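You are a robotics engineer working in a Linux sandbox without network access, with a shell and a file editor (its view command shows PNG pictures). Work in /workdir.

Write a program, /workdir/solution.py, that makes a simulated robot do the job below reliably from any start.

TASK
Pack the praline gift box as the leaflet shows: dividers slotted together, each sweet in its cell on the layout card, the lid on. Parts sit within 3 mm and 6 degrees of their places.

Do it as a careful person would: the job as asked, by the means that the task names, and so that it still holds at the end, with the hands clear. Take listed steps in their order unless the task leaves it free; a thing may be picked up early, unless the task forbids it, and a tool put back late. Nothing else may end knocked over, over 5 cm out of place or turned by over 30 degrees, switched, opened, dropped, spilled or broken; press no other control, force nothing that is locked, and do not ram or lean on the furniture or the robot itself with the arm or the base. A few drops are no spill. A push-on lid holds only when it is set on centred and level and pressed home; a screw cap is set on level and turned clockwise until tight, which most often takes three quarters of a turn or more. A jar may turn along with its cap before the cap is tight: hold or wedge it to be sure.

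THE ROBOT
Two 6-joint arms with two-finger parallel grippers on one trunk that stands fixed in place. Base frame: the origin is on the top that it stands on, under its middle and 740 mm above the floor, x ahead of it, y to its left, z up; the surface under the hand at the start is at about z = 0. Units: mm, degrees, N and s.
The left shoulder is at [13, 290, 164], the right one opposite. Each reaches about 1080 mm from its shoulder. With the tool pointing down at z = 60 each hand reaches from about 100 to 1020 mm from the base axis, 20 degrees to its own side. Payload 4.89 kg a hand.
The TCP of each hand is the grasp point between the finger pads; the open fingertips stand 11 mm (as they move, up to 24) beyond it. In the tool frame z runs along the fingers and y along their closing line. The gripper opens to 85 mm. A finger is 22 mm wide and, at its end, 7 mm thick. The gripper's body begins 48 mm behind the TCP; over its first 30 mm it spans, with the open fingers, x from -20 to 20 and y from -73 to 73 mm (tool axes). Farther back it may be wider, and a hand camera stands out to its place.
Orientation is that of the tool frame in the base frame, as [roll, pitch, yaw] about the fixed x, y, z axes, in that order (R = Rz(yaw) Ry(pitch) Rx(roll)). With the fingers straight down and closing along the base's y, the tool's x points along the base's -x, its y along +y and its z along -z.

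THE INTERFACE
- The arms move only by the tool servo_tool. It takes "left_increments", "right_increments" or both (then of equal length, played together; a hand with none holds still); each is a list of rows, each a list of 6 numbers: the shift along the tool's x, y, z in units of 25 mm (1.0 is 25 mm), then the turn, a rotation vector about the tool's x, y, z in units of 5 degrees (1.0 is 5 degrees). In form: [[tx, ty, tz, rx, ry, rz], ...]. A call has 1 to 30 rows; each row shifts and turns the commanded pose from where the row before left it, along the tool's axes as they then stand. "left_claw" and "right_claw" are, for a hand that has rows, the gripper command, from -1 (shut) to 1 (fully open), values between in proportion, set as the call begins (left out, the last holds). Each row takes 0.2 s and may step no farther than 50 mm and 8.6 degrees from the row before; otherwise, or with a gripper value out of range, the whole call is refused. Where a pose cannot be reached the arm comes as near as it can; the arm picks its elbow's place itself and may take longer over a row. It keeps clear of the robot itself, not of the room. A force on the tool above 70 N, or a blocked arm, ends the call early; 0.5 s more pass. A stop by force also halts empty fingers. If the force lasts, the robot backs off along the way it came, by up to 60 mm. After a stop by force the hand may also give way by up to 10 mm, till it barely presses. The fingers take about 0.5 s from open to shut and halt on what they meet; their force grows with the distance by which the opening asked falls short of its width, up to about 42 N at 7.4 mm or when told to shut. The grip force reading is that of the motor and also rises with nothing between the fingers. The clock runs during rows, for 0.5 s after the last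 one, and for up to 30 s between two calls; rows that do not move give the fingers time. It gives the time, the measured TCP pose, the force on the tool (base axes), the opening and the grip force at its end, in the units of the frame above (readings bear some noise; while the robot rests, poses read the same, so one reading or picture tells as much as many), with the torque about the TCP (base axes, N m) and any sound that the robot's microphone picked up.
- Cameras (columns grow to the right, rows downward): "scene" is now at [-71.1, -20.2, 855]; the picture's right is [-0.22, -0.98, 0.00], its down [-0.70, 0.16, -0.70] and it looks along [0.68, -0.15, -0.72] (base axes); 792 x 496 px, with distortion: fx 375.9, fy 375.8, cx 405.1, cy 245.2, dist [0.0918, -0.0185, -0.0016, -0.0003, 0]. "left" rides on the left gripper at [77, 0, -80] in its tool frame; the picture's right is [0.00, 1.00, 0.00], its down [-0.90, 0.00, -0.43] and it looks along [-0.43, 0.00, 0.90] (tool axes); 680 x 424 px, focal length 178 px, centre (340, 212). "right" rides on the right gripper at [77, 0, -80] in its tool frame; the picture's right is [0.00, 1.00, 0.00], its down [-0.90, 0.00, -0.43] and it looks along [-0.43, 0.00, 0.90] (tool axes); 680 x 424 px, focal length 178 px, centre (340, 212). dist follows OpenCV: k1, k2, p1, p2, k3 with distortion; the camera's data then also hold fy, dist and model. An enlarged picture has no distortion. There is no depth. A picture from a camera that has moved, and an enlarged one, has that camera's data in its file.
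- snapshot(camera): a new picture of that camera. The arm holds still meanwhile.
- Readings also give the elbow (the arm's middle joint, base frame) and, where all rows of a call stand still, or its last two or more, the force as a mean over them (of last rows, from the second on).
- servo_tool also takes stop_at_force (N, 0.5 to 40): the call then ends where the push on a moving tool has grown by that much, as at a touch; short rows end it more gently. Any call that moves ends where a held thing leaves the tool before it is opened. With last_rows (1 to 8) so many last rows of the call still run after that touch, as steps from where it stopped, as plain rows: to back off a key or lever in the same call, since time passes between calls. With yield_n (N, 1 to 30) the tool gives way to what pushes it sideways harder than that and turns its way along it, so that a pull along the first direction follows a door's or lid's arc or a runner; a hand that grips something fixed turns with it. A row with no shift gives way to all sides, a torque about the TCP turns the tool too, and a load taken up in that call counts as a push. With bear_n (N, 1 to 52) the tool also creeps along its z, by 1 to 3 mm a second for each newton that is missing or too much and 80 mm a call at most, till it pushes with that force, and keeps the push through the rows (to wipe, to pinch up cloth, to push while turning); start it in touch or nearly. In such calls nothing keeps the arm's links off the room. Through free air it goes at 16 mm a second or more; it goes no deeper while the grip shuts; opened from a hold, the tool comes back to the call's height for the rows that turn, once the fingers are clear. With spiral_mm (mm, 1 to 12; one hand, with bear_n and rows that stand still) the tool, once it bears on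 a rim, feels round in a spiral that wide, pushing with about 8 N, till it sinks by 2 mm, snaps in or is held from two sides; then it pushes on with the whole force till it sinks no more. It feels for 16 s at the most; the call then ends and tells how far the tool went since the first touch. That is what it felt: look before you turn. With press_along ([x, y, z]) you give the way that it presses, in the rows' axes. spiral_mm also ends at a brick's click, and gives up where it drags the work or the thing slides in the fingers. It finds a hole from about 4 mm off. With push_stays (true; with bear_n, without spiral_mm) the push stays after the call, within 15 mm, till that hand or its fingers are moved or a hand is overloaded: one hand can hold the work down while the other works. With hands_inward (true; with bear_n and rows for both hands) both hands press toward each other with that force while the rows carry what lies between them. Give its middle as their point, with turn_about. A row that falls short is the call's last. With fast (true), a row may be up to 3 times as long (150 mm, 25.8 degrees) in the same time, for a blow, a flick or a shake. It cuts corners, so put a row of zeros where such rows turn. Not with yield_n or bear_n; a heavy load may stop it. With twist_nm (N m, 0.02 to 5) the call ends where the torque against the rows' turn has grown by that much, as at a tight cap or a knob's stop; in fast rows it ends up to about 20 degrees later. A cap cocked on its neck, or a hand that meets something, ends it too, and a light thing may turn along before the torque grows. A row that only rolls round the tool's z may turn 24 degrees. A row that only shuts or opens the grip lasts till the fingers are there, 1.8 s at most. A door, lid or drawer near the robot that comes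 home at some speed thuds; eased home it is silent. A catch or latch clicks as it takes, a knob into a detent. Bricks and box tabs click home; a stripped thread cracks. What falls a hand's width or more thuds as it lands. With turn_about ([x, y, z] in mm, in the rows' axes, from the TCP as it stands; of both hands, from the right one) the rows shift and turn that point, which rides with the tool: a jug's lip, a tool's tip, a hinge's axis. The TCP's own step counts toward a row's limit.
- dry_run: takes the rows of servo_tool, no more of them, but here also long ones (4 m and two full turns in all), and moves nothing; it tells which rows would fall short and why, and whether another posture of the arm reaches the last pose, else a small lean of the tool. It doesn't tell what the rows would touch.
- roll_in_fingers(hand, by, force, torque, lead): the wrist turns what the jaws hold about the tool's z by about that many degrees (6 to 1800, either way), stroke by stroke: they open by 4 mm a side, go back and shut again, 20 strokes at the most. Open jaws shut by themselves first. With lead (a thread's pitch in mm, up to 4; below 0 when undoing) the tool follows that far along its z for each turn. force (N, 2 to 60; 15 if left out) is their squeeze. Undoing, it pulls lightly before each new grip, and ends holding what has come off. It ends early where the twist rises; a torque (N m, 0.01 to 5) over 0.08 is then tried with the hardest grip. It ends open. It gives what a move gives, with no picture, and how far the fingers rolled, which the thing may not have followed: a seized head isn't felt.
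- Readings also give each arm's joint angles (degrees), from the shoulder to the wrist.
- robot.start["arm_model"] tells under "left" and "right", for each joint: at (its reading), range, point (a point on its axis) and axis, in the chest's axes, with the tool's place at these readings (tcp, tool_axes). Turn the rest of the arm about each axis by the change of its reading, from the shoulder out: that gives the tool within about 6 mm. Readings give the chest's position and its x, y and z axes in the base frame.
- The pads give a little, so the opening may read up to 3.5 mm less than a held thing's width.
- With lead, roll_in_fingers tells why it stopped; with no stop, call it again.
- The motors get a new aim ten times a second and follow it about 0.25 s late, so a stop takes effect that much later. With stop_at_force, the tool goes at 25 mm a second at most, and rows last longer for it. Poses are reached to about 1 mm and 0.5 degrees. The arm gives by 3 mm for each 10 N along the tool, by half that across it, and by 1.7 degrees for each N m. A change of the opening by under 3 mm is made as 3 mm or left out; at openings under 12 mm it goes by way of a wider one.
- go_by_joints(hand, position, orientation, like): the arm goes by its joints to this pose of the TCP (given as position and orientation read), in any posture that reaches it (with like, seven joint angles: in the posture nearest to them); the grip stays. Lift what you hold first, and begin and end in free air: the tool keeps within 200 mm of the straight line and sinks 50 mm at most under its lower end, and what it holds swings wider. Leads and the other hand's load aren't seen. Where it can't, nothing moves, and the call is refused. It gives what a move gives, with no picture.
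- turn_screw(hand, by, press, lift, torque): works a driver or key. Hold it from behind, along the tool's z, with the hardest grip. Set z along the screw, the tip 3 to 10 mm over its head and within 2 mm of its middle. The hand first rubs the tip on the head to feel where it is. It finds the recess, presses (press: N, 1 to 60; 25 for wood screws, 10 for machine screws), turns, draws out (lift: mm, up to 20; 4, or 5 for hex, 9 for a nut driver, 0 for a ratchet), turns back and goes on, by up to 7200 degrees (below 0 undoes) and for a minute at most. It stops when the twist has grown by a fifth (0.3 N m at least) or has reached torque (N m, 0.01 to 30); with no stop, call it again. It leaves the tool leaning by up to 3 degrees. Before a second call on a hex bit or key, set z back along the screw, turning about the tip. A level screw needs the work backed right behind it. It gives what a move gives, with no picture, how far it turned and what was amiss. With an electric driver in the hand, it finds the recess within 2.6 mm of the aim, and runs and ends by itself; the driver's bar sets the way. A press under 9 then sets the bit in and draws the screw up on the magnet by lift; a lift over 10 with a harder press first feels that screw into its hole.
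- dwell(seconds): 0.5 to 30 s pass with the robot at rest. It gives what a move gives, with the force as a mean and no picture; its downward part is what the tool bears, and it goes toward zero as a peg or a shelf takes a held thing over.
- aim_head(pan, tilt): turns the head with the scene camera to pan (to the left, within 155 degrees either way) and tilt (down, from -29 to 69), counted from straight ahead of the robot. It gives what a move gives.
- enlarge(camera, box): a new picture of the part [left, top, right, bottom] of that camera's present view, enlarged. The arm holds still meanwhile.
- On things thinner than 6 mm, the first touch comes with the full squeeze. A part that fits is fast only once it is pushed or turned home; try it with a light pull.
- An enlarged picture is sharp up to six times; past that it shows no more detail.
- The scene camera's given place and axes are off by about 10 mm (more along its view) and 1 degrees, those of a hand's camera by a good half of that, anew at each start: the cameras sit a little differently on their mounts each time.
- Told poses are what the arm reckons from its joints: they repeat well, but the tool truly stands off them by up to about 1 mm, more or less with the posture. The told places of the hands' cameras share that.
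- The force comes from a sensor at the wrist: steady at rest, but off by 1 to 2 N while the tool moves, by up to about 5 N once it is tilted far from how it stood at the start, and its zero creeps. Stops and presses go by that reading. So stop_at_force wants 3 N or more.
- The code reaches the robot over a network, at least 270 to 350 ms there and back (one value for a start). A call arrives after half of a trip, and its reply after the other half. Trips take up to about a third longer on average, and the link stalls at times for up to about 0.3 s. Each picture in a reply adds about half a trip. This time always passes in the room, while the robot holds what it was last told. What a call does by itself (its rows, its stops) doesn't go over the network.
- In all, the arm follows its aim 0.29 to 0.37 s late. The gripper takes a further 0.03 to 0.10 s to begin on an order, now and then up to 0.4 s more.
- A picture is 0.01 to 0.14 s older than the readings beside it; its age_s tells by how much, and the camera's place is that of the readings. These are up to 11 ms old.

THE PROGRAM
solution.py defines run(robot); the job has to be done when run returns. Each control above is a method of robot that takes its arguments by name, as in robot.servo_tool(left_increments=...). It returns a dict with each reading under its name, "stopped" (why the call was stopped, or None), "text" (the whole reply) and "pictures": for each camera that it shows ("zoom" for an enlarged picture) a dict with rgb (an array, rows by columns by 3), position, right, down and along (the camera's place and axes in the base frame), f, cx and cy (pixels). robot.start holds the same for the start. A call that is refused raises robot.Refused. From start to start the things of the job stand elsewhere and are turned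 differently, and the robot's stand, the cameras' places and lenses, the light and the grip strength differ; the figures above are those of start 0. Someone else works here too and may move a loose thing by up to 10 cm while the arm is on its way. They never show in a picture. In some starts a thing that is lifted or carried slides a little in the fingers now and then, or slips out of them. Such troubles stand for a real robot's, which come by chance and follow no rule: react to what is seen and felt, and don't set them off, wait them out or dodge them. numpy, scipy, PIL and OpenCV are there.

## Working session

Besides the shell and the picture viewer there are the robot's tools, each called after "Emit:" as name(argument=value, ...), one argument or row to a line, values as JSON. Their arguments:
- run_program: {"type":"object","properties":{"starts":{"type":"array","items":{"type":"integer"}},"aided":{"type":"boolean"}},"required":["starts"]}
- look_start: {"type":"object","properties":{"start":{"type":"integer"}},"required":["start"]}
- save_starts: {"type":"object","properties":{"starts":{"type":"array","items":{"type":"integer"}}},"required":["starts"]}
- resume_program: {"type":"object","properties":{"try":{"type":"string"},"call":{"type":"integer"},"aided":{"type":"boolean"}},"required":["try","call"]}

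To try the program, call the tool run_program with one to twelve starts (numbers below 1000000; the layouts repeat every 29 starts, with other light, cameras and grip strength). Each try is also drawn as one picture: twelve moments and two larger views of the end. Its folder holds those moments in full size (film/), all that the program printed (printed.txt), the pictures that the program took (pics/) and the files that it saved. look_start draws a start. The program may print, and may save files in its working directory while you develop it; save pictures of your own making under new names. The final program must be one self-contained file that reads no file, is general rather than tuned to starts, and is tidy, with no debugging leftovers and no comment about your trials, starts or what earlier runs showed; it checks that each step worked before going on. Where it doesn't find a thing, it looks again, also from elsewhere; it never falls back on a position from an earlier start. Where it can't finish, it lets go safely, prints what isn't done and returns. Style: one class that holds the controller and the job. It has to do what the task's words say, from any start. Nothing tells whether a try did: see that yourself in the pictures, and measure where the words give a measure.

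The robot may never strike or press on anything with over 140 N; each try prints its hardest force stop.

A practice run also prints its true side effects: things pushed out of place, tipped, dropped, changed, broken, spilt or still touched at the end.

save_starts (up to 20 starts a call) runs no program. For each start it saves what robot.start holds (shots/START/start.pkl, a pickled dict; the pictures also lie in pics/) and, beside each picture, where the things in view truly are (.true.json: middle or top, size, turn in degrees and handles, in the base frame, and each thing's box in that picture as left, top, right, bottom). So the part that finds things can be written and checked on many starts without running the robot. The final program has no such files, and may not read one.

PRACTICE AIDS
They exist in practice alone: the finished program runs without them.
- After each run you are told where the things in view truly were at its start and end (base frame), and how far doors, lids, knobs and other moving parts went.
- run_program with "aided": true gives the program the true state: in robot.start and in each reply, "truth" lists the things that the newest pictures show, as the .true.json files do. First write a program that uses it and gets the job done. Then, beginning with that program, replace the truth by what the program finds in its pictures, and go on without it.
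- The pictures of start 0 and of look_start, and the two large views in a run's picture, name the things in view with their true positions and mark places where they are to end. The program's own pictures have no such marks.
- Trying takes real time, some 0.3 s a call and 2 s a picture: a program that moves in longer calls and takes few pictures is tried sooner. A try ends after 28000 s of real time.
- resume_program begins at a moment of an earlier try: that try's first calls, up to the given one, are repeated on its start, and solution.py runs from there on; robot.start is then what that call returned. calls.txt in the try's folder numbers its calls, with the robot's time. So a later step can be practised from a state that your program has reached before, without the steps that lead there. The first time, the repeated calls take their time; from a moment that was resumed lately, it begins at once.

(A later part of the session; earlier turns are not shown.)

Emit:
run_program(
  starts=[0,1,2,4],
  aided=true,
)

```text
start 0: the program ran to its end; ended at 745 s after 399 calls; force stops 0; side effects: pb dark broken; picture: runs/030_start0/film.png
truly, at the start (base frame, mm): gift box middle [755.0, -205.0, 11.0], turned 90.0 degrees; long divider middle [728.0, -415.0, 15.0], turned 90.0 degrees; short divider middle [816.0, -415.0, 15.0], turned 90.0 degrees; long divider middle [684.0, -415.0, 15.0], turned 90.0 degrees; short divider middle [772.0, -415.0, 15.0], turned 90.0 degrees; dark praline middle [691.0, 30.0, 16.0], turned 83.0 degrees; white praline middle [753.0, -21.0, 15.0], turned 103.0 degrees; raspberry praline middle [682.0, 82.0, 16.0], turned 94.0 degrees; pistachio praline middle [754.0, 78.0, 15.0], turned 86.0 degrees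; foiled praline middle [697.0, -20.0, 16.0], turned 94.0 degrees; blueberry praline middle [737.0, 30.0, 15.0], turned 93.0 degrees; marzipan bar middle [806.0, 41.0, 15.0], turned 91.0 degrees; ribboned lid middle [762.0, -580.0, 26.0], turned 97.0 degrees; layout card middle [556.0, -572.0, 89.0], turned 67.0 degrees; praline leaflet middle [513.0, -65.0, 133.0], turned 89.0 degrees
truly, at the end (base frame, mm): gift box middle [755.0, -205.0, 11.0], turned 90.0 degrees; long divider middle [728.0, -415.0, 15.0], turned 90.0 degrees; short divider middle [816.0, -415.0, 15.0], turned 90.0 degrees; long divider middle [684.0, -415.0, 15.0], turned 90.0 degrees; short divider middle [772.0, -415.0, 15.0], turned 90.0 degrees; dark praline middle [692.0, 31.0, 16.0], turned 82.0 degrees; white praline middle [751.0, -21.0, 15.0], turned 96.0 degrees; raspberry praline middle [682.0, 83.0, 16.0], turned 93.0 degrees; pistachio praline middle [754.0, 77.0, 15.0], turned 86.0 degrees; foiled praline middle [697.0, -20.0, 16.0], turned 94.0 degrees; blueberry praline middle [737.0, 30.0, 15.0], turned 95.0 degrees; marzipan bar middle [807.0, 41.0, 15.0], turned 91.0 degrees; ribboned lid middle [762.0, -580.0, 26.0], turned 97.0 degrees; praline leaflet middle [513.0, -65.0, 133.0], turned 89.0 degrees
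G dark  | 0.5: 1.4 0.8 0.9 0.4 | 0.8: 1.8 0.9 0.8 0.2 | 3.2: 5.8 5.2 4.7 4.3 0.0!-4.0 0.0 0.0 0.0 0.0 | 0.8: 0.0 0.0
G white | 0.5: 0.8 0.4 0.2 0.0 | 0.8: 2.0 0.8 0.9 1.8 | 3.7: 7.8 8.1 8.2 8.0 8.1 8.5 8.6 8.4 8.1 | 0.8: 0.9 1.0
G raspb | 0.5: 0.2 0.1 0.1 0.0 | 0.8: 0.1 0.0 0.0 0.0 | 4.2: 8.5 8.2 8.6 8.2 8.2 8.2 8.3 7.9 7.6 | 0.8: 0.0 0.1
G pista | 0.5: 0.8 0.6 0.2 0.1 | 0.8: 1.6 1.3 0.5 1.2 | 3.2: 5.7 7.3 5.8 7.1 8.9 5.6 7.3 8.8 6.2 | 0.8: 1.1 0.3
G foile | 0.5: 0.4 0.0 0.2 0.1 | 0.8: 1.1 0.9 0.7 0.5 | 3.7: 8.6 9.4 6.4 7.1 8.0 8.0 9.0 9.9 6.3 | 0.8: 1.1 0.4
G blueb | 0.5: 0.0 0.1 0.1 0.1 | 0.8: 1.8 1.0 0.9 0.3 | 4.2: 7.9 8.6 8.5 8.4 7.5 9.0 8.5 8.3 8.6 | 0.8: 1.5 1.2
G marzi | 0.5: 0.9 0.9 0.1 0.1 | 0.8: 1.7 0.9 0.9 2.6 | 3.2: 8.4 8.8 8.5 7.5 8.0 8.5 8.2 8.5 8.5 | 0.8: 1.3 2.6
calls 399 pics 61 cpu 83 wall 687

start 1: the program ran to its end; ended at 749 s after 408 calls; force stops 0; side effects: pb raspberry broken; pb blueberry broken; picture: runs/030_start1/film.png
truly, at the start (base frame, mm): gift box middle [761.0, -202.0, 11.0], turned 85.0 degrees; long divider middle [728.0, -415.0, 15.0], turned 90.0 degrees; short divider middle [816.0, -415.0, 15.0], turned 90.0 degrees; long divider middle [684.0, -415.0, 15.0], turned 90.0 degrees; short divider middle [772.0, -415.0, 15.0], turned 90.0 degrees; dark praline middle [686.0, 36.0, 16.0], turned 90.0 degrees; white praline middle [748.0, -18.0, 15.0], turned 90.0 degrees; raspberry praline middle [682.0, 98.0, 16.0], turned 89.0 degrees; pistachio praline middle [733.0, 92.0, 15.0], turned 105.0 degrees; foiled praline middle [681.0, -33.0, 16.0], turned 72.0 degrees; blueberry praline middle [735.0, 37.0, 15.0], turned 93.0 degrees; marzipan bar middle [796.0, 15.0, 15.0], turned 98.0 degrees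; ribboned lid middle [790.0, -634.0, 26.0], turned 85.0 degrees; layout card middle [482.0, -425.0, 89.0], turned 70.0 degrees; praline leaflet middle [530.0, -67.0, 133.0], turned 91.0 degrees
truly, at the end (base frame, mm): gift box middle [761.0, -202.0, 11.0], turned 85.0 degrees; long divider middle [728.0, -415.0, 15.0], turned 90.0 degrees; short divider middle [816.0, -415.0, 15.0], turned 90.0 degrees; long divider middle [684.0, -415.0, 15.0], turned 90.0 degrees; short divider middle [772.0, -415.0, 15.0], turned 90.0 degrees; dark praline middle [685.0, 36.0, 16.0], turned 89.0 degrees; white praline middle [748.0, -18.0, 15.0], turned 91.0 degrees; raspberry praline middle [682.0, 98.0, 16.0], turned 89.0 degrees; pistachio praline middle [732.0, 93.0, 15.0], turned 106.0 degrees; foiled praline middle [681.0, -33.0, 16.0], turned 73.0 degrees; blueberry praline middle [735.0, 36.0, 15.0], turned 94.0 degrees; marzipan bar middle [796.0, 15.0, 15.0], turned 98.0 degrees; ribboned lid middle [790.0, -634.0, 26.0], turned 85.0 degrees; praline leaflet middle [530.0, -67.0, 133.0], turned 91.0 degrees
G dark  | 0.5: 0.9 0.8 0.5 0.2 | 0.8: 1.1 1.0 0.6 0.1 | 3.7: 6.7 5.3 6.5 7.7 4.8 6.4 7.2 5.1 5.7 | 0.8: 0.0 0.1
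G white | 0.5: 0.3 0.0 0.1 0.0 | 0.8: 1.3 1.0 0.1 1.7 | 4.2: 8.9 9.2 9.5 9.4 9.1 8.8 9.8 9.1 9.1 | 0.8: 1.5 0.9
G raspb | 0.5: 0.7 0.3 0.0 0.0 | 0.8: 1.2 0.8 0.5 1.3 | 3.2: 5.9 4.2 4.9 3.3 0.0!-3.4 0.1 0.1 0.0 0.1 | 0.8: 0.0 0.0
G pista | 0.5: 0.7 0.0 0.1 0.2 | 0.8: 1.5 0.6 0.6 1.7 | 3.7: 6.2 6.6 6.2 6.2 7.1 7.4 6.7 7.8 6.6 | 0.8: 1.1 0.2
G foile | 0.5: 0.2 0.1 0.1 0.1 | 0.8: 1.1 1.0 0.8 0.2 | 4.2: 7.4 7.5 7.9 7.3 7.2 7.9 7.2 8.4 7.0 | 0.8: 0.6 0.1
G blueb | 0.5: 0.3 0.0 0.1 0.1 | 0.8: 1.5 1.1 0.5 2.0 | 3.2: 6.2 4.0 5.2 0.5!-3.0 0.3 0.2 0.2 0.1 0.1 | 0.8: 0.0 0.0
G marzi | 0.5: 1.7 0.9 0.6 0.4 | 0.8: 2.1 0.9 2.1 0.8 | 3.7: 9.9 9.6 8.9 9.2 9.3 9.2 9.1 9.0 9.7 | 0.8: 0.7 1.6
calls 408 pics 62 cpu 85 wall 707

start 2: the program ran to its end; ended at 782 s after 416 calls; force stops 0; side effects: none; picture: runs/030_start2/film.png
truly, at the start (base frame, mm): gift box middle [765.0, -201.0, 11.0], turned 91.0 degrees; long divider middle [728.0, -415.0, 15.0], turned 90.0 degrees; short divider middle [816.0, -415.0, 15.0], turned 90.0 degrees; long divider middle [684.0, -415.0, 15.0], turned 90.0 degrees; short divider middle [772.0, -415.0, 15.0], turned 90.0 degrees; dark praline middle [690.0, 24.0, 16.0], turned 88.0 degrees; white praline middle [734.0, -18.0, 15.0], turned 97.0 degrees; raspberry praline middle [761.0, 76.0, 16.0], turned 97.0 degrees; pistachio praline middle [809.0, 103.0, 15.0], turned 90.0 degrees; foiled praline middle [692.0, -29.0, 16.0], turned 90.0 degrees; blueberry praline middle [759.0, 27.0, 15.0], turned 84.0 degrees; marzipan bar middle [809.0, 23.0, 15.0], turned 93.0 degrees; ribboned lid middle [743.0, -599.0, 26.0], turned 81.0 degrees; praline leaflet middle [490.0, -60.0, 133.0], turned 93.0 degrees; layout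 card middle [559.0, -468.0, 89.0], turned 103.0 degrees
truly, at the end (base frame, mm): gift box middle [765.0, -201.0, 11.0], turned 91.0 degrees; long divider middle [728.0, -415.0, 15.0], turned 90.0 degrees; short divider middle [816.0, -415.0, 15.0], turned 90.0 degrees; long divider middle [684.0, -415.0, 15.0], turned 90.0 degrees; short divider middle [772.0, -415.0, 15.0], turned 90.0 degrees; dark praline middle [717.0, 78.0, 16.0], turned 86.0 degrees; white praline middle [735.0, -18.0, 15.0], turned 98.0 degrees; raspberry praline middle [761.0, 76.0, 16.0], turned 98.0 degrees; pistachio praline middle [809.0, 103.0, 15.0], turned 90.0 degrees; foiled praline middle [692.0, -29.0, 16.0], turned 90.0 degrees; blueberry praline middle [759.0, 27.0, 15.0], turned 83.0 degrees; marzipan bar middle [809.0, 23.0, 15.0], turned 93.0 degrees; ribboned lid middle [743.0, -599.0, 26.0], turned 81.0 degrees; praline leaflet middle [490.0, -60.0, 133.0], turned 93.0 degrees
G dark  | 0.5: 0.1 0.0 0.0 0.0 | 0.8: 0.1 0.0 0.0 0.1 | 3.2: 0.0 0.2 0.0 0.0 0.0 0.1 0.0 0.0 0.1 | 0.8: 0.1 0.0
G white | 0.5: 0.9 1.1 0.7 0.0 | 0.8: 0.8 0.2 1.2 0.9 | 3.7: 10.0 9.8 9.1 8.2 7.8 8.3 9.8 9.8 8.8 | 0.8: 1.5 0.8
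G raspb | 0.5: 0.0 0.1 0.0 0.0 | 0.8: 1.7 0.5 1.1 0.7 | 4.2: 8.4 9.8 9.9 8.9 8.4 8.0 8.0 9.1 9.1 | 0.8: 0.4 0.1
G pista | 0.5: 0.0 0.0 0.0 0.2 | 0.8: 0.7 0.2 0.4 1.6 | 3.2: 6.9 7.7 7.9 7.6 7.0 7.4 7.7 7.4 7.3 | 0.8: 0.9 0.2
G foile | 0.5: 0.0 0.1 0.0 0.0 | 0.8: 1.4 1.3 0.0 1.7 | 3.7: 6.7 6.5 7.2 7.0 6.7 6.8 6.4 7.0 7.3 | 0.8: 1.3 0.9
G blueb | 0.5: 0.2 0.1 0.0 0.1 | 0.8: 1.1 0.6 0.5 0.9 | 4.2: 9.4 8.1 7.7 8.5 8.1 8.6 8.1 8.0 8.3 | 0.8: 0.5 1.0
G marzi | 0.5: 1.0 0.7 0.5 1.4 | 0.8: 0.7 1.1 1.2 1.5 | 3.2: 7.2 8.1 8.6 8.3 8.3 9.3 7.9 8.7 8.4 | 0.8: 1.0 1.8
calls 416 pics 66 cpu 92 wall 724

start 4: the program ran to its end; ended at 719 s after 405 calls; force stops 0; side effects: none; picture: runs/030_start4/film.png
truly, at the start (base frame, mm): gift box middle [748.0, -204.0, 11.0], turned 100.0 degrees; long divider middle [728.0, -415.0, 15.0], turned 90.0 degrees; short divider middle [816.0, -415.0, 15.0], turned 90.0 degrees; long divider middle [684.0, -415.0, 15.0], turned 90.0 degrees; short divider middle [772.0, -415.0, 15.0], turned 90.0 degrees; dark praline middle [692.0, 21.0, 16.0], turned 74.0 degrees; white praline middle [728.0, -25.0, 15.0], turned 96.0 degrees; raspberry praline middle [685.0, 87.0, 16.0], turned 90.0 degrees; pistachio praline middle [733.0, 89.0, 15.0], turned 100.0 degrees; foiled praline middle [682.0, -24.0, 16.0], turned 91.0 degrees; blueberry praline middle [741.0, 40.0, 15.0], turned 89.0 degrees; marzipan bar middle [816.0, 18.0, 15.0], turned 83.0 degrees; ribboned lid middle [758.0, -618.0, 26.0], turned 71.0 degrees; praline leaflet middle [514.0, -52.0, 133.0], turned 89.0 degrees; layout card middle [471.0, -503.0, 89.0], turned 80.0 degrees
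truly, at the end (base frame, mm): gift box middle [748.0, -204.0, 11.0], turned 100.0 degrees; long divider middle [728.0, -415.0, 15.0], turned 90.0 degrees; short divider middle [816.0, -415.0, 15.0], turned 90.0 degrees; long divider middle [684.0, -415.0, 15.0], turned 90.0 degrees; short divider middle [772.0, -415.0, 15.0], turned 90.0 degrees; dark praline middle [692.0, 22.0, 16.0], turned 75.0 degrees; white praline middle [728.0, -25.0, 15.0], turned 96.0 degrees; raspberry praline middle [685.0, 87.0, 16.0], turned 92.0 degrees; pistachio praline middle [734.0, 89.0, 15.0], turned 100.0 degrees; foiled praline middle [681.0, -24.0, 16.0], turned 93.0 degrees; blueberry praline middle [741.0, 40.0, 15.0], turned 89.0 degrees; marzipan bar middle [816.0, 17.0, 15.0], turned 83.0 degrees; ribboned lid middle [758.0, -618.0, 26.0], turned 71.0 degrees; praline leaflet middle [514.0, -52.0, 133.0], turned 89.0 degrees
G dark  | 0.5: 0.4 0.6 0.2 0.2 | 0.8: 0.1 0.1 0.1 0.1 | 4.2: 8.2 8.7 8.9 8.9 8.5 8.8 8.8 8.2 8.3 | 0.8: 1.0 0.1
G white | 0.5: 1.0 0.2 0.1 0.1 | 0.8: 2.2 1.2 1.3 1.8 | 3.2: 8.1 6.4 7.5 9.4 6.1 8.0 10.3 6.4 7.3 | 0.8: 1.8 1.1
G raspb | 0.5: 0.7 0.2 0.0 0.1 | 0.8: 1.1 1.0 0.9 0.5 | 3.7: 5.8 7.9 8.3 8.8 6.1 7.7 5.7 7.1 5.3 | 0.8: 0.7 1.0
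G pista | 0.5: 0.4 0.9 0.3 0.3 | 0.8: 1.8 0.9 1.0 0.9 | 4.2: 8.8 8.8 11.2 9.8 9.5 8.9 8.4 11.0 9.7 | 0.8: 2.2 0.8
G foile | 0.5: 0.6 0.1 0.0 0.1 | 0.8: 0.1 0.1 0.1 0.0 | 3.2: 5.7 5.2 3.4!-2.6 6.8 1.2 2.5 1.8 2.2 1.3 | 0.8: 0.1 0.0
G blueb | 0.5: 1.4 0.5 0.2 0.1 | 0.8: 1.5 1.0 0.5 0.4 | 3.7: 9.5 6.2 7.6 9.9 6.6 7.9 9.5 6.7 7.8 | 0.8: 0.0 2.3
G marzi | 0.5: 1.0 0.6 0.7 0.2 | 0.8: 2.5 0.7 3.1 1.1 | 4.2: 12.5 12.8 13.2 12.5 12.6 12.9 12.3 13.4 13.2 | 0.8: 1.3 0.9
calls 405 pics 64 cpu 87 wall 687
```

```bash
cd /workdir && cat build.sh && wc -l src/*
```

```text
#!/bin/bash
cd /workdir
cat src/a_geom.py src/b_vision.py src/c_models.py src/d_job.py > solution.py
[ "$1" = dev ] && cat src/z_dev.py >> solution.py
[ -n "$2" ] && cat $2 >> solution.py
python3 -c "import ast;ast.parse(open('solution.py').read())" && wc -l solution.py
  179 src/a_geom.py
  331 src/b_vision.py
  153 src/c_models.py
  537 src/d_job.py
   95 src/z_dev.py
 1295 total
```

```bash
cd /workdir && cat src/a_geom.py src/c_models.py
```

```text
"""Packs the praline gift box: dividers, sweets and lid, by one arm and its hand camera.

Lengths are in mm, angles in degrees, forces in N. A pose is a 4 x 4 matrix in the base frame;
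a thing's own frame lies in the middle of its foot, with x along its length.
"""
from itertools import product
from types import SimpleNamespace as Bag

import cv2
import numpy as np
from numpy.linalg import inv, norm
from scipy.optimize import linear_sum_assignment
from scipy.spatial import ConvexHull, KDTree
from scipy.spatial.transform import Rotation

# ---------------------------------------------------------------- geometry

UP = np.array([0., 0., 1.])
X, Y, Z, ROLL, PITCH, YAW = np.eye(6)


def turn(vector):
    return Rotation.from_rotvec(vector, degrees=True).as_matrix()


def frame(position=(0, 0, 0), rotation=np.eye(3)):
    pose = np.eye(4)
    pose[:3, :3], pose[:3, 3] = rotation, position
    return pose


def flat(x, y, z, yaw=0):
    return frame((x, y, z), turn([0, 0, yaw]))


def raised(pose, height):
    return frame(height * UP) @ pose


def twist(six):
    """The pose made of a shift and a rotation vector."""
    return frame(six[:3], turn(six[3:]))


def offset(start, end):
    """Shift and rotation vector that lead from one pose to another, in the first one's axes."""
    step = inv(start) @ end
    return np.r_[step[:3, 3], Rotation.from_matrix(step[:3, :3]).as_rotvec(degrees=True)]


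def apply(pose, points):
    return np.asarray(points, float) @ pose[:3, :3].T + pose[:3, 3]


def unit(vectors):
    return vectors / np.maximum(norm(vectors, axis=-1, keepdims=True), 1e-9)


def dot(a, b):
    return (a * b).sum(-1)


def wrap(angle, period=360):
    return (angle + period / 2) % period - period / 2


def bearing(vector):
    return np.degrees(np.arctan2(vector[1], vector[0]))


def yaw_of(pose):
    return bearing(pose[:, 0])


def slant(pose):
    return np.degrees(np.arccos(np.clip(pose[2, 2], -1, 1)))


def level(pose):
    return flat(*pose[:3, 3], yaw_of(pose))


# ---------------------------------------------------------------- the arm

SIDES = {'left': -1, 'right': 1}
UPPER_ARM, FOREARM, WRIST_OFFSET, WRIST_LINK, TOOL_LENGTH = 425, 392, 134, 100, 242
LEAST_SPAN = 155        # from shoulder to wrist, with the elbow folded
FINGERTIP = 23.8        # how far the nearly shut fingers reach beyond the TCP
PAD_HALF_WIDTH = 11
FULL_GAP = 85
POINT_DOWN = frame(rotation=np.diag([1., -1., -1.]))
CAMERA = frame((77, 0, -80), turn([0, -25.43, 0]) @ turn([0, 0, 90]))       # in the tool frame, as designed


def shoulder(hand):
    return np.array([60., -420. * SIDES[hand], 164.])


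def hold(x, y, z, yaw, tilt=0):
    """The tool pose with its fingertips over (x, y) and their lowest edge at the height z."""
    tips = flat(x, y, z + PAD_HALF_WIDTH * abs(np.sin(np.radians(tilt))), yaw)
    return tips @ POINT_DOWN @ frame(rotation=turn([0, tilt, 0])) @ frame((0, 0, -FINGERTIP))


def posture(hand, poses):
    """Joint centres, heading and wrist roll of the arm, elbow up, for an array of tool poses."""
    base, tool = shoulder(hand), poses[:, :3, 2]
    flange = poses[:, :3, 3] - TOOL_LENGTH * tool
    x, y = (flange - base)[:, :2].T
    radius = np.hypot(x, y)
    heading = np.arctan2(y, x) - SIDES[hand] * np.arcsin(np.minimum(WRIST_OFFSET / radius, 1))
    ahead = np.c_[np.cos(heading), np.sin(heading), 0 * heading]
    across = np.cross(UP, ahead)
    link = unit(np.cross(tool, across))
    wrist = flange - WRIST_LINK * link
    far, high = dot(wrist - base, ahead), wrist[:, 2] - base[2]
    span = np.hypot(far, high)
    bend = (UPPER_ARM ** 2 + span ** 2 - FOREARM ** 2) / (2 * UPPER_ARM * span)
    pitch = (np.arctan2(high, far) + np.arccos(bend.clip(-1, 1)))[:, None]
    back = -poses[:, :3, 0]
    roll = np.degrees(np.arctan2(dot(np.cross(link, back), tool), dot(link, back)))
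    slack = np.min([UPPER_ARM + FOREARM - 8 - span, span - LEAST_SPAN, radius - WRIST_OFFSET - 40,
                    3 * (170 - abs(roll))], axis=0)
    return Bag(base=base + 0 * wrist, elbow=base + UPPER_ARM * (np.cos(pitch) * ahead + np.sin(pitch) * UP),
               wrist=wrist, flange=flange, link=link, inward=SIDES[hand] * across,
               heading=np.degrees(heading), roll=roll, slack=slack)


def clearance(hand, poses, obstacles):
    """For each tool pose, the room that the arm keeps from its limits, the table and the obstacle points."""
    poses = np.array(poses)
    arm = posture(hand, poses)
    inward, forearm_end = arm.inward, arm.wrist - WRIST_OFFSET * arm.inward

    def tool(x, y, z):
        return poses[:, :3] @ np.array([x, y, z, 1.])

    capsules = [(arm.base + k * inward, arm.elbow + k * inward, 58, 58) for k in (85, 175)]
    capsules += [(arm.elbow + k * inward, forearm_end + k * inward, 56, 42) for k in (-15, 50)]
    capsules += [(forearm_end - 20 * inward, arm.wrist, 47, 47),
                 (arm.wrist - 20 * arm.link, arm.flange, 47, 47),
                 (tool(0, 0, -TOOL_LENGTH - 20), tool(0, 0, -105), 47, 42),
                 (tool(0, -52, -45), tool(0, 52, -45), 24, 24),
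                 (tool(30, 0, -100), tool(75, 0, -90), 24, 24)]
    room = arm.slack
    for start, end, first, last in capsules:
        room = np.min([room, start[:, 2] - first - 10, end[:, 2] - last - 10], axis=0)
        if len(obstacles):
            axis, away = (end - start)[:, None], obstacles - start[:, None]
            share = (dot(away, axis) / dot(axis, axis)).clip(0, 1)
            distance = norm(away - share[..., None] * axis, axis=2) - first - share * (last - first)
            room = np.minimum(room, distance.min(1))
    return room


def finger_room(pose, gap, obstacles):
    """The room that the fingers keep from the obstacle points."""
    x, y, z = apply(inv(pose), obstacles).T
    thickness = np.where(z > FINGERTIP - 7, 7, 13)
    outside = np.c_[abs(x) - PAD_HALF_WIDTH, abs(y) - gap / 2 - thickness, z - FINGERTIP]
    return norm(outside.clip(0), axis=1).min(initial=99)


def sweep(hand, start, end, pace):
    """Tool poses along the straight way, turning the way round that the wrist allows."""
    leans, yaws = [], []
    for pose in (start, end):
        lean = unit(np.cross(-UP, pose[:3, 2])) * np.degrees(np.arccos(min(-pose[2, 2], 1)))
        leans.append(lean)
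        yaws.append(yaw_of(turn(-lean) @ pose[:3, :3]))
    arm = posture(hand, np.array([start, end]))
    rough = wrap(arm.heading[1] - arm.heading[0]) - (arm.roll[1] - arm.roll[0])
    spin, tip = rough + wrap(yaws[1] - yaws[0] - rough), leans[1] - leans[0]
    shift = end[:3, 3] - start[:3, 3]
    count = int(np.ceil(max(norm(shift) / pace, (abs(spin) + norm(tip)) / 8, 1) - 1e-6))
    return [frame(start[:3, 3] + k * shift, turn(leans[0] + k * tip)) @ flat(0, 0, 0, yaws[0] + k * spin) @ POINT_DOWN
            for k in np.arange(1, count + 1) / count]




# ---------------------------------------------------------------- the things of the job

MARBLE, PAPER, CREAM, SHADED = (.8, .79, .78), (.8, .8, .84), (1, .97, .89), (.75, .72, .64)
TAN, ORANGE, GOLD, FOIL = (.85, .75, .57), (.87, .48, .27), (.9, .73, .33), (.62, .44, .08)
WINE, SLATE, BROWN, DARK = (.42, .22, .31), (.29, .3, .32), (.48, .28, .19), (.2, .14, .13)
PINK, GREEN, BLUE = (.85, .4, .56), (.45, .64, .27), (.3, .39, .76)

MAT_TOP, BOARD_TOP, RACK_SLOT, RACK_TOP = 2, 3, 5, 11   # over the table
FLOOR, DIVIDER_TOP = 4, 24                              # over the box's foot
GUIDES, CROSSINGS = (18, -24), (-21, 21)                # where long and short dividers stand in the box
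SHORT_MIDDLE, BAR_ROW = 13.5, -43.6
CELLS = [(x, y) for y in (39, -3) for x in (-42, 0, 42)]
SHEET = frame(rotation=turn([60, 0, 0]))                # the leaflet and the card lean back
DISCS = [(x, y, 1) for y in (148, 87) for x in (-66.7, 0, 66.7)]
LAYOUT = {'dark praline': DARK, 'white praline': CREAM, 'raspberry praline': PINK,
          'pistachio praline': GREEN, 'foiled praline': GOLD, 'blueberry praline': BLUE}
DOME = [(12.2, 0), (13.4, 9), (13.5, 13), (12.8, 17), (11, 21), (8, 23.6), (3, 25)]
DRUM = [(13.5, 0), (13.5, 22.6), (12.2, 24)]


class Thing(Bag):
    __eq__ = object.__eq__


def thing_of(name, parts, ground, period, step, foot=0, margin=6, trim=(), marks=(), sure=0.72, key=None,
             standpoints=(0,), **more):
    """A thing not yet found, which looks alike every period degrees and is searched for on a grid of this step.

    The edges of its parts are measured; its trim has no sharp shape and only helps to recognise it.
    Its key parts tell which way round it stands.
    """
    looks = [*parts, *trim]
    rims = [np.linspace(start, end, int(norm(end - start) / 10) + 2)
            for part in looks for start, end in part.edges if norm(end - start) > 15]
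    body = np.vstack([*rims, skin(looks, ground, 0, 120)[0]])
    return Thing(name=name, parts=parts, looks=looks, key=key, ground=ground, period=period, step=step, foot=foot,
                 marks=np.vstack([marks_of(looks, ground, margin), *marks]), sure=sure, pose=None, standpoints=standpoints,
                 body=body, radius=norm(body[:, :2], axis=1).max(), height=body[:, 2].max(), **more)


def rounded(length, width, top, radius, colour):
    corners = [(sx * (length / 2 - radius + radius * inset * np.cos(a)),
                sy * (width / 2 - radius + radius * inset * np.sin(a)), z)
               for sx, sy, a in product((-1, 1), (-1, 1), np.radians([0, 45, 90]))
               for inset, z in ((1, 0), (1, top - radius), (0.7, top - 0.3 * radius), (0.1, top))]
    return solid(corners, colour)


def bead(colour):
    return lathe([(4.9, 23.5), (4.8, 24.4), (4, 25.4), (2.2, 26)], colour, 10)


def ring(radius, top, colour, inner_colour):
    return [lathe([(r, top - 0.6), (r, top + 0.01 * k)], tint, 16)
            for k, (r, tint) in enumerate([(radius, colour), (radius - 1.5, inner_colour)])]


def the_mat():
    parts = [slab(225, 200, MAT_TOP - 0.1, ORANGE), slab(205, 180, MAT_TOP, TAN)]
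    return thing_of('mat', parts, MARBLE, 180, 5, margin=12, sure=0.5)


def the_box():
    parts = [slab(138, 132, FLOOR - 0.1, WINE), slab(127, 121, FLOOR, SHADED, 2)]
    guides = []
    for side in (-1, 1):
        parts += [block((-65, 65), (59 * side, 62 * side), (2, 18), CREAM),
                  block((62 * side, 65 * side), (-60, 60), (2, 18), CREAM)]
        guides += [block((58 * side, 63 * side), (y + 1.4 * k, y + 4.4 * k), (2, 17), GOLD)
                   for y in GUIDES for k in (-1, 1)]
    rim = [slab(146, 140, 0.5, (.6, .52, .4)), slab(96, 90, FLOOR + 0.1, CREAM)]
    return thing_of('box', parts + guides, TAN, 180, 3, MAT_TOP, 10, rim, sure=0.5, key=guides)


def the_rack():
    return thing_of('rack', [slab(150, 180, RACK_TOP, SLATE)], MARBLE, 180, 5, margin=12)


def divider(long, place):
    """Long dividers have their notches up, short ones down and towards one end."""
    half, notches = (61.5, CROSSINGS) if long else (45, [y - SHORT_MIDDLE for y in GUIDES[::-1]])
    back, middle, bevel, mouth = (0, 10, 18, 20) if long else (20, 10, 2, 0)
    parts = [block((-half, half), (-1, 1), (back, middle), GOLD)]
    for start, end in zip([-half - 1.35, *notches], [*notches, half + 1.35]):
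        teeth = [(x, y, z) for z, gap in (((back + middle) / 2, 1.35), (bevel, 1.35), (mouth, 2.45)) for y in (-1, 1)
                 for x in (start + (gap if start > -half else 1.35), end - (gap if end < half else 1.35))]
        parts.append(solid(teeth, GOLD))
    holes = [block((x - 1.35, x + 1.35), (-1.1, 1.1), (6, 10), DARK) for x in notches]
    grips = [0] if long else [np.mean(notches), np.mean(notches) + 42]
    tips = [(side * x, 0, 19) for side in (-1, 1) for x in half + np.linspace(-14, 14, 40)]
    return thing_of(('long' if long else 'short') + ' divider', parts, SLATE, 180, 1.5, RACK_SLOT, 5, (), tips, 0.55,
                    place=place, symmetry=180 if long else 360, key=None if long else holes, width=2, soft=False, standpoints=(-75, 75),
                    grips=[(x, 10, yaw) for x in grips for yaw in (0, 180)])


def sweet(name, parts, symmetry, width, grip_height, grip_yaws=range(0, 360, 30)):
    """A sweet; a round one has no symmetry angle."""
    return thing_of(name, parts, TAN, symmetry or 1, 2, BOARD_TOP, 8, sure=0.62, place=None, symmetry=symmetry,
                    width=width, soft=True, standpoints=(-45, 45),
                    grips=[(0, grip_height, yaw) for yaw in grip_yaws])


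def the_pralines():
    return [sweet('raspberry praline', [lathe(DOME, PINK)], None, 27, 10),
            sweet('pistachio praline', [lathe(DRUM, GREEN), *ring(7.7, 24.5, DARK, GREEN)], None, 27, 13),
            sweet('blueberry praline', [lathe(DRUM, BLUE, 8), bead(CREAM)], 45, 27, 13, np.arange(22.5, 360, 45)),
            sweet('dark praline', [lathe(DOME, DARK), *ring(8.9, 23.8, BROWN, DARK)], None, 27, 10),
            sweet('foiled praline', [lathe(DOME, FOIL)], None, 27, 10),
            sweet('white praline', [rounded(23, 23, 23.8, 2.7, CREAM), bead(DARK)], 90, 23, 13, range(0, 360, 90))]


def the_bar():
    stripes = [part for x in range(-40, 41, 10)
               for part in moved(flat(x, 0, 0, -22), [slab(1.6, 15.6, 24.4, CREAM, 23)])]
    return sweet('marzipan bar', [rounded(99.6, 19.4, 23.8, 3.3, BROWN), *stripes], 180, 20, 13, (0, 180))


def the_lid():
    parts = [slab(136.7, 130.7, 33, WINE), slab(137, 16, 33.15, GOLD), slab(16, 131, 33.15, GOLD)]
    bow = [rounded(68, 19, 50, 4, (.8, .64, .27))]
    return thing_of('lid', parts, MARBLE, 180, 4, margin=12, trim=bow, place=flat(0, 0, FLOOR), symmetry=180,
                    width=20, soft=False, standpoints=(-60, 60), grips=[(x, 38, yaw) for x in (0, -18, 18) for yaw in (0, 180)])


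def sheet(name, width, height, prints):
    """A leaning sheet with its frame in the middle of its lower edge, and dark patches printed on it."""
    parts = [block((-width / 2, width / 2), (0, height), (-2, 0), PAPER)]
    parts += [block((x - a, x + a), (y - b, y + b), (0, 0.1 + 0.01 * k), colour)
              for k, (x, y, a, b, colour) in enumerate(prints)]
    return thing_of(name, moved(SHEET, parts), MARBLE, 360, 6, margin=0, sure=0.65)


def the_leaflet():
    lids = [(136, 46, 34, 34, WINE), (0, 52, 34, 31, WINE), (-134, 42, 22, 20, WINE), (130, 128, 22, 6, DARK)]
    ribbons = [(136, 46, 34, 4, GOLD), (136, 46, 4, 34, GOLD), (0, 56, 34, 4, GOLD), (0, 52, 4, 31, GOLD)]
    return sheet('leaflet', 420, 306, lids + ribbons)


def the_card():
    discs = [(x, y, 16, 16, colour) for (x, y, _), colour in zip(DISCS, LAYOUT.values())]
    return sheet('layout card', 220, 206, [(0, 30, 80, 13, BROWN), (0, 188, 95, 6, (.5, .5, .53)), *discs])


def gripper(gap):
    """What the fingers hide from the hand camera at this opening, in the tool frame."""
    tip, parts = FINGERTIP - 13 * (max(gap - 20, 0) / 65) ** 2, []
    for side in (-1, 1):
        pad, knuckle = side * (gap / 2 + np.array([-0.5, 9])), side * (gap / 2 + np.array([0, 17]))
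        parts += [block((-12, 12), pad, (tip - 40, tip + 1), UNKNOWN),
                  solid([*product((-15, 15), knuckle, [tip - 8]), *product((-22, 22), (0, 75 * side), [-60])], UNKNOWN)]
    return parts
```

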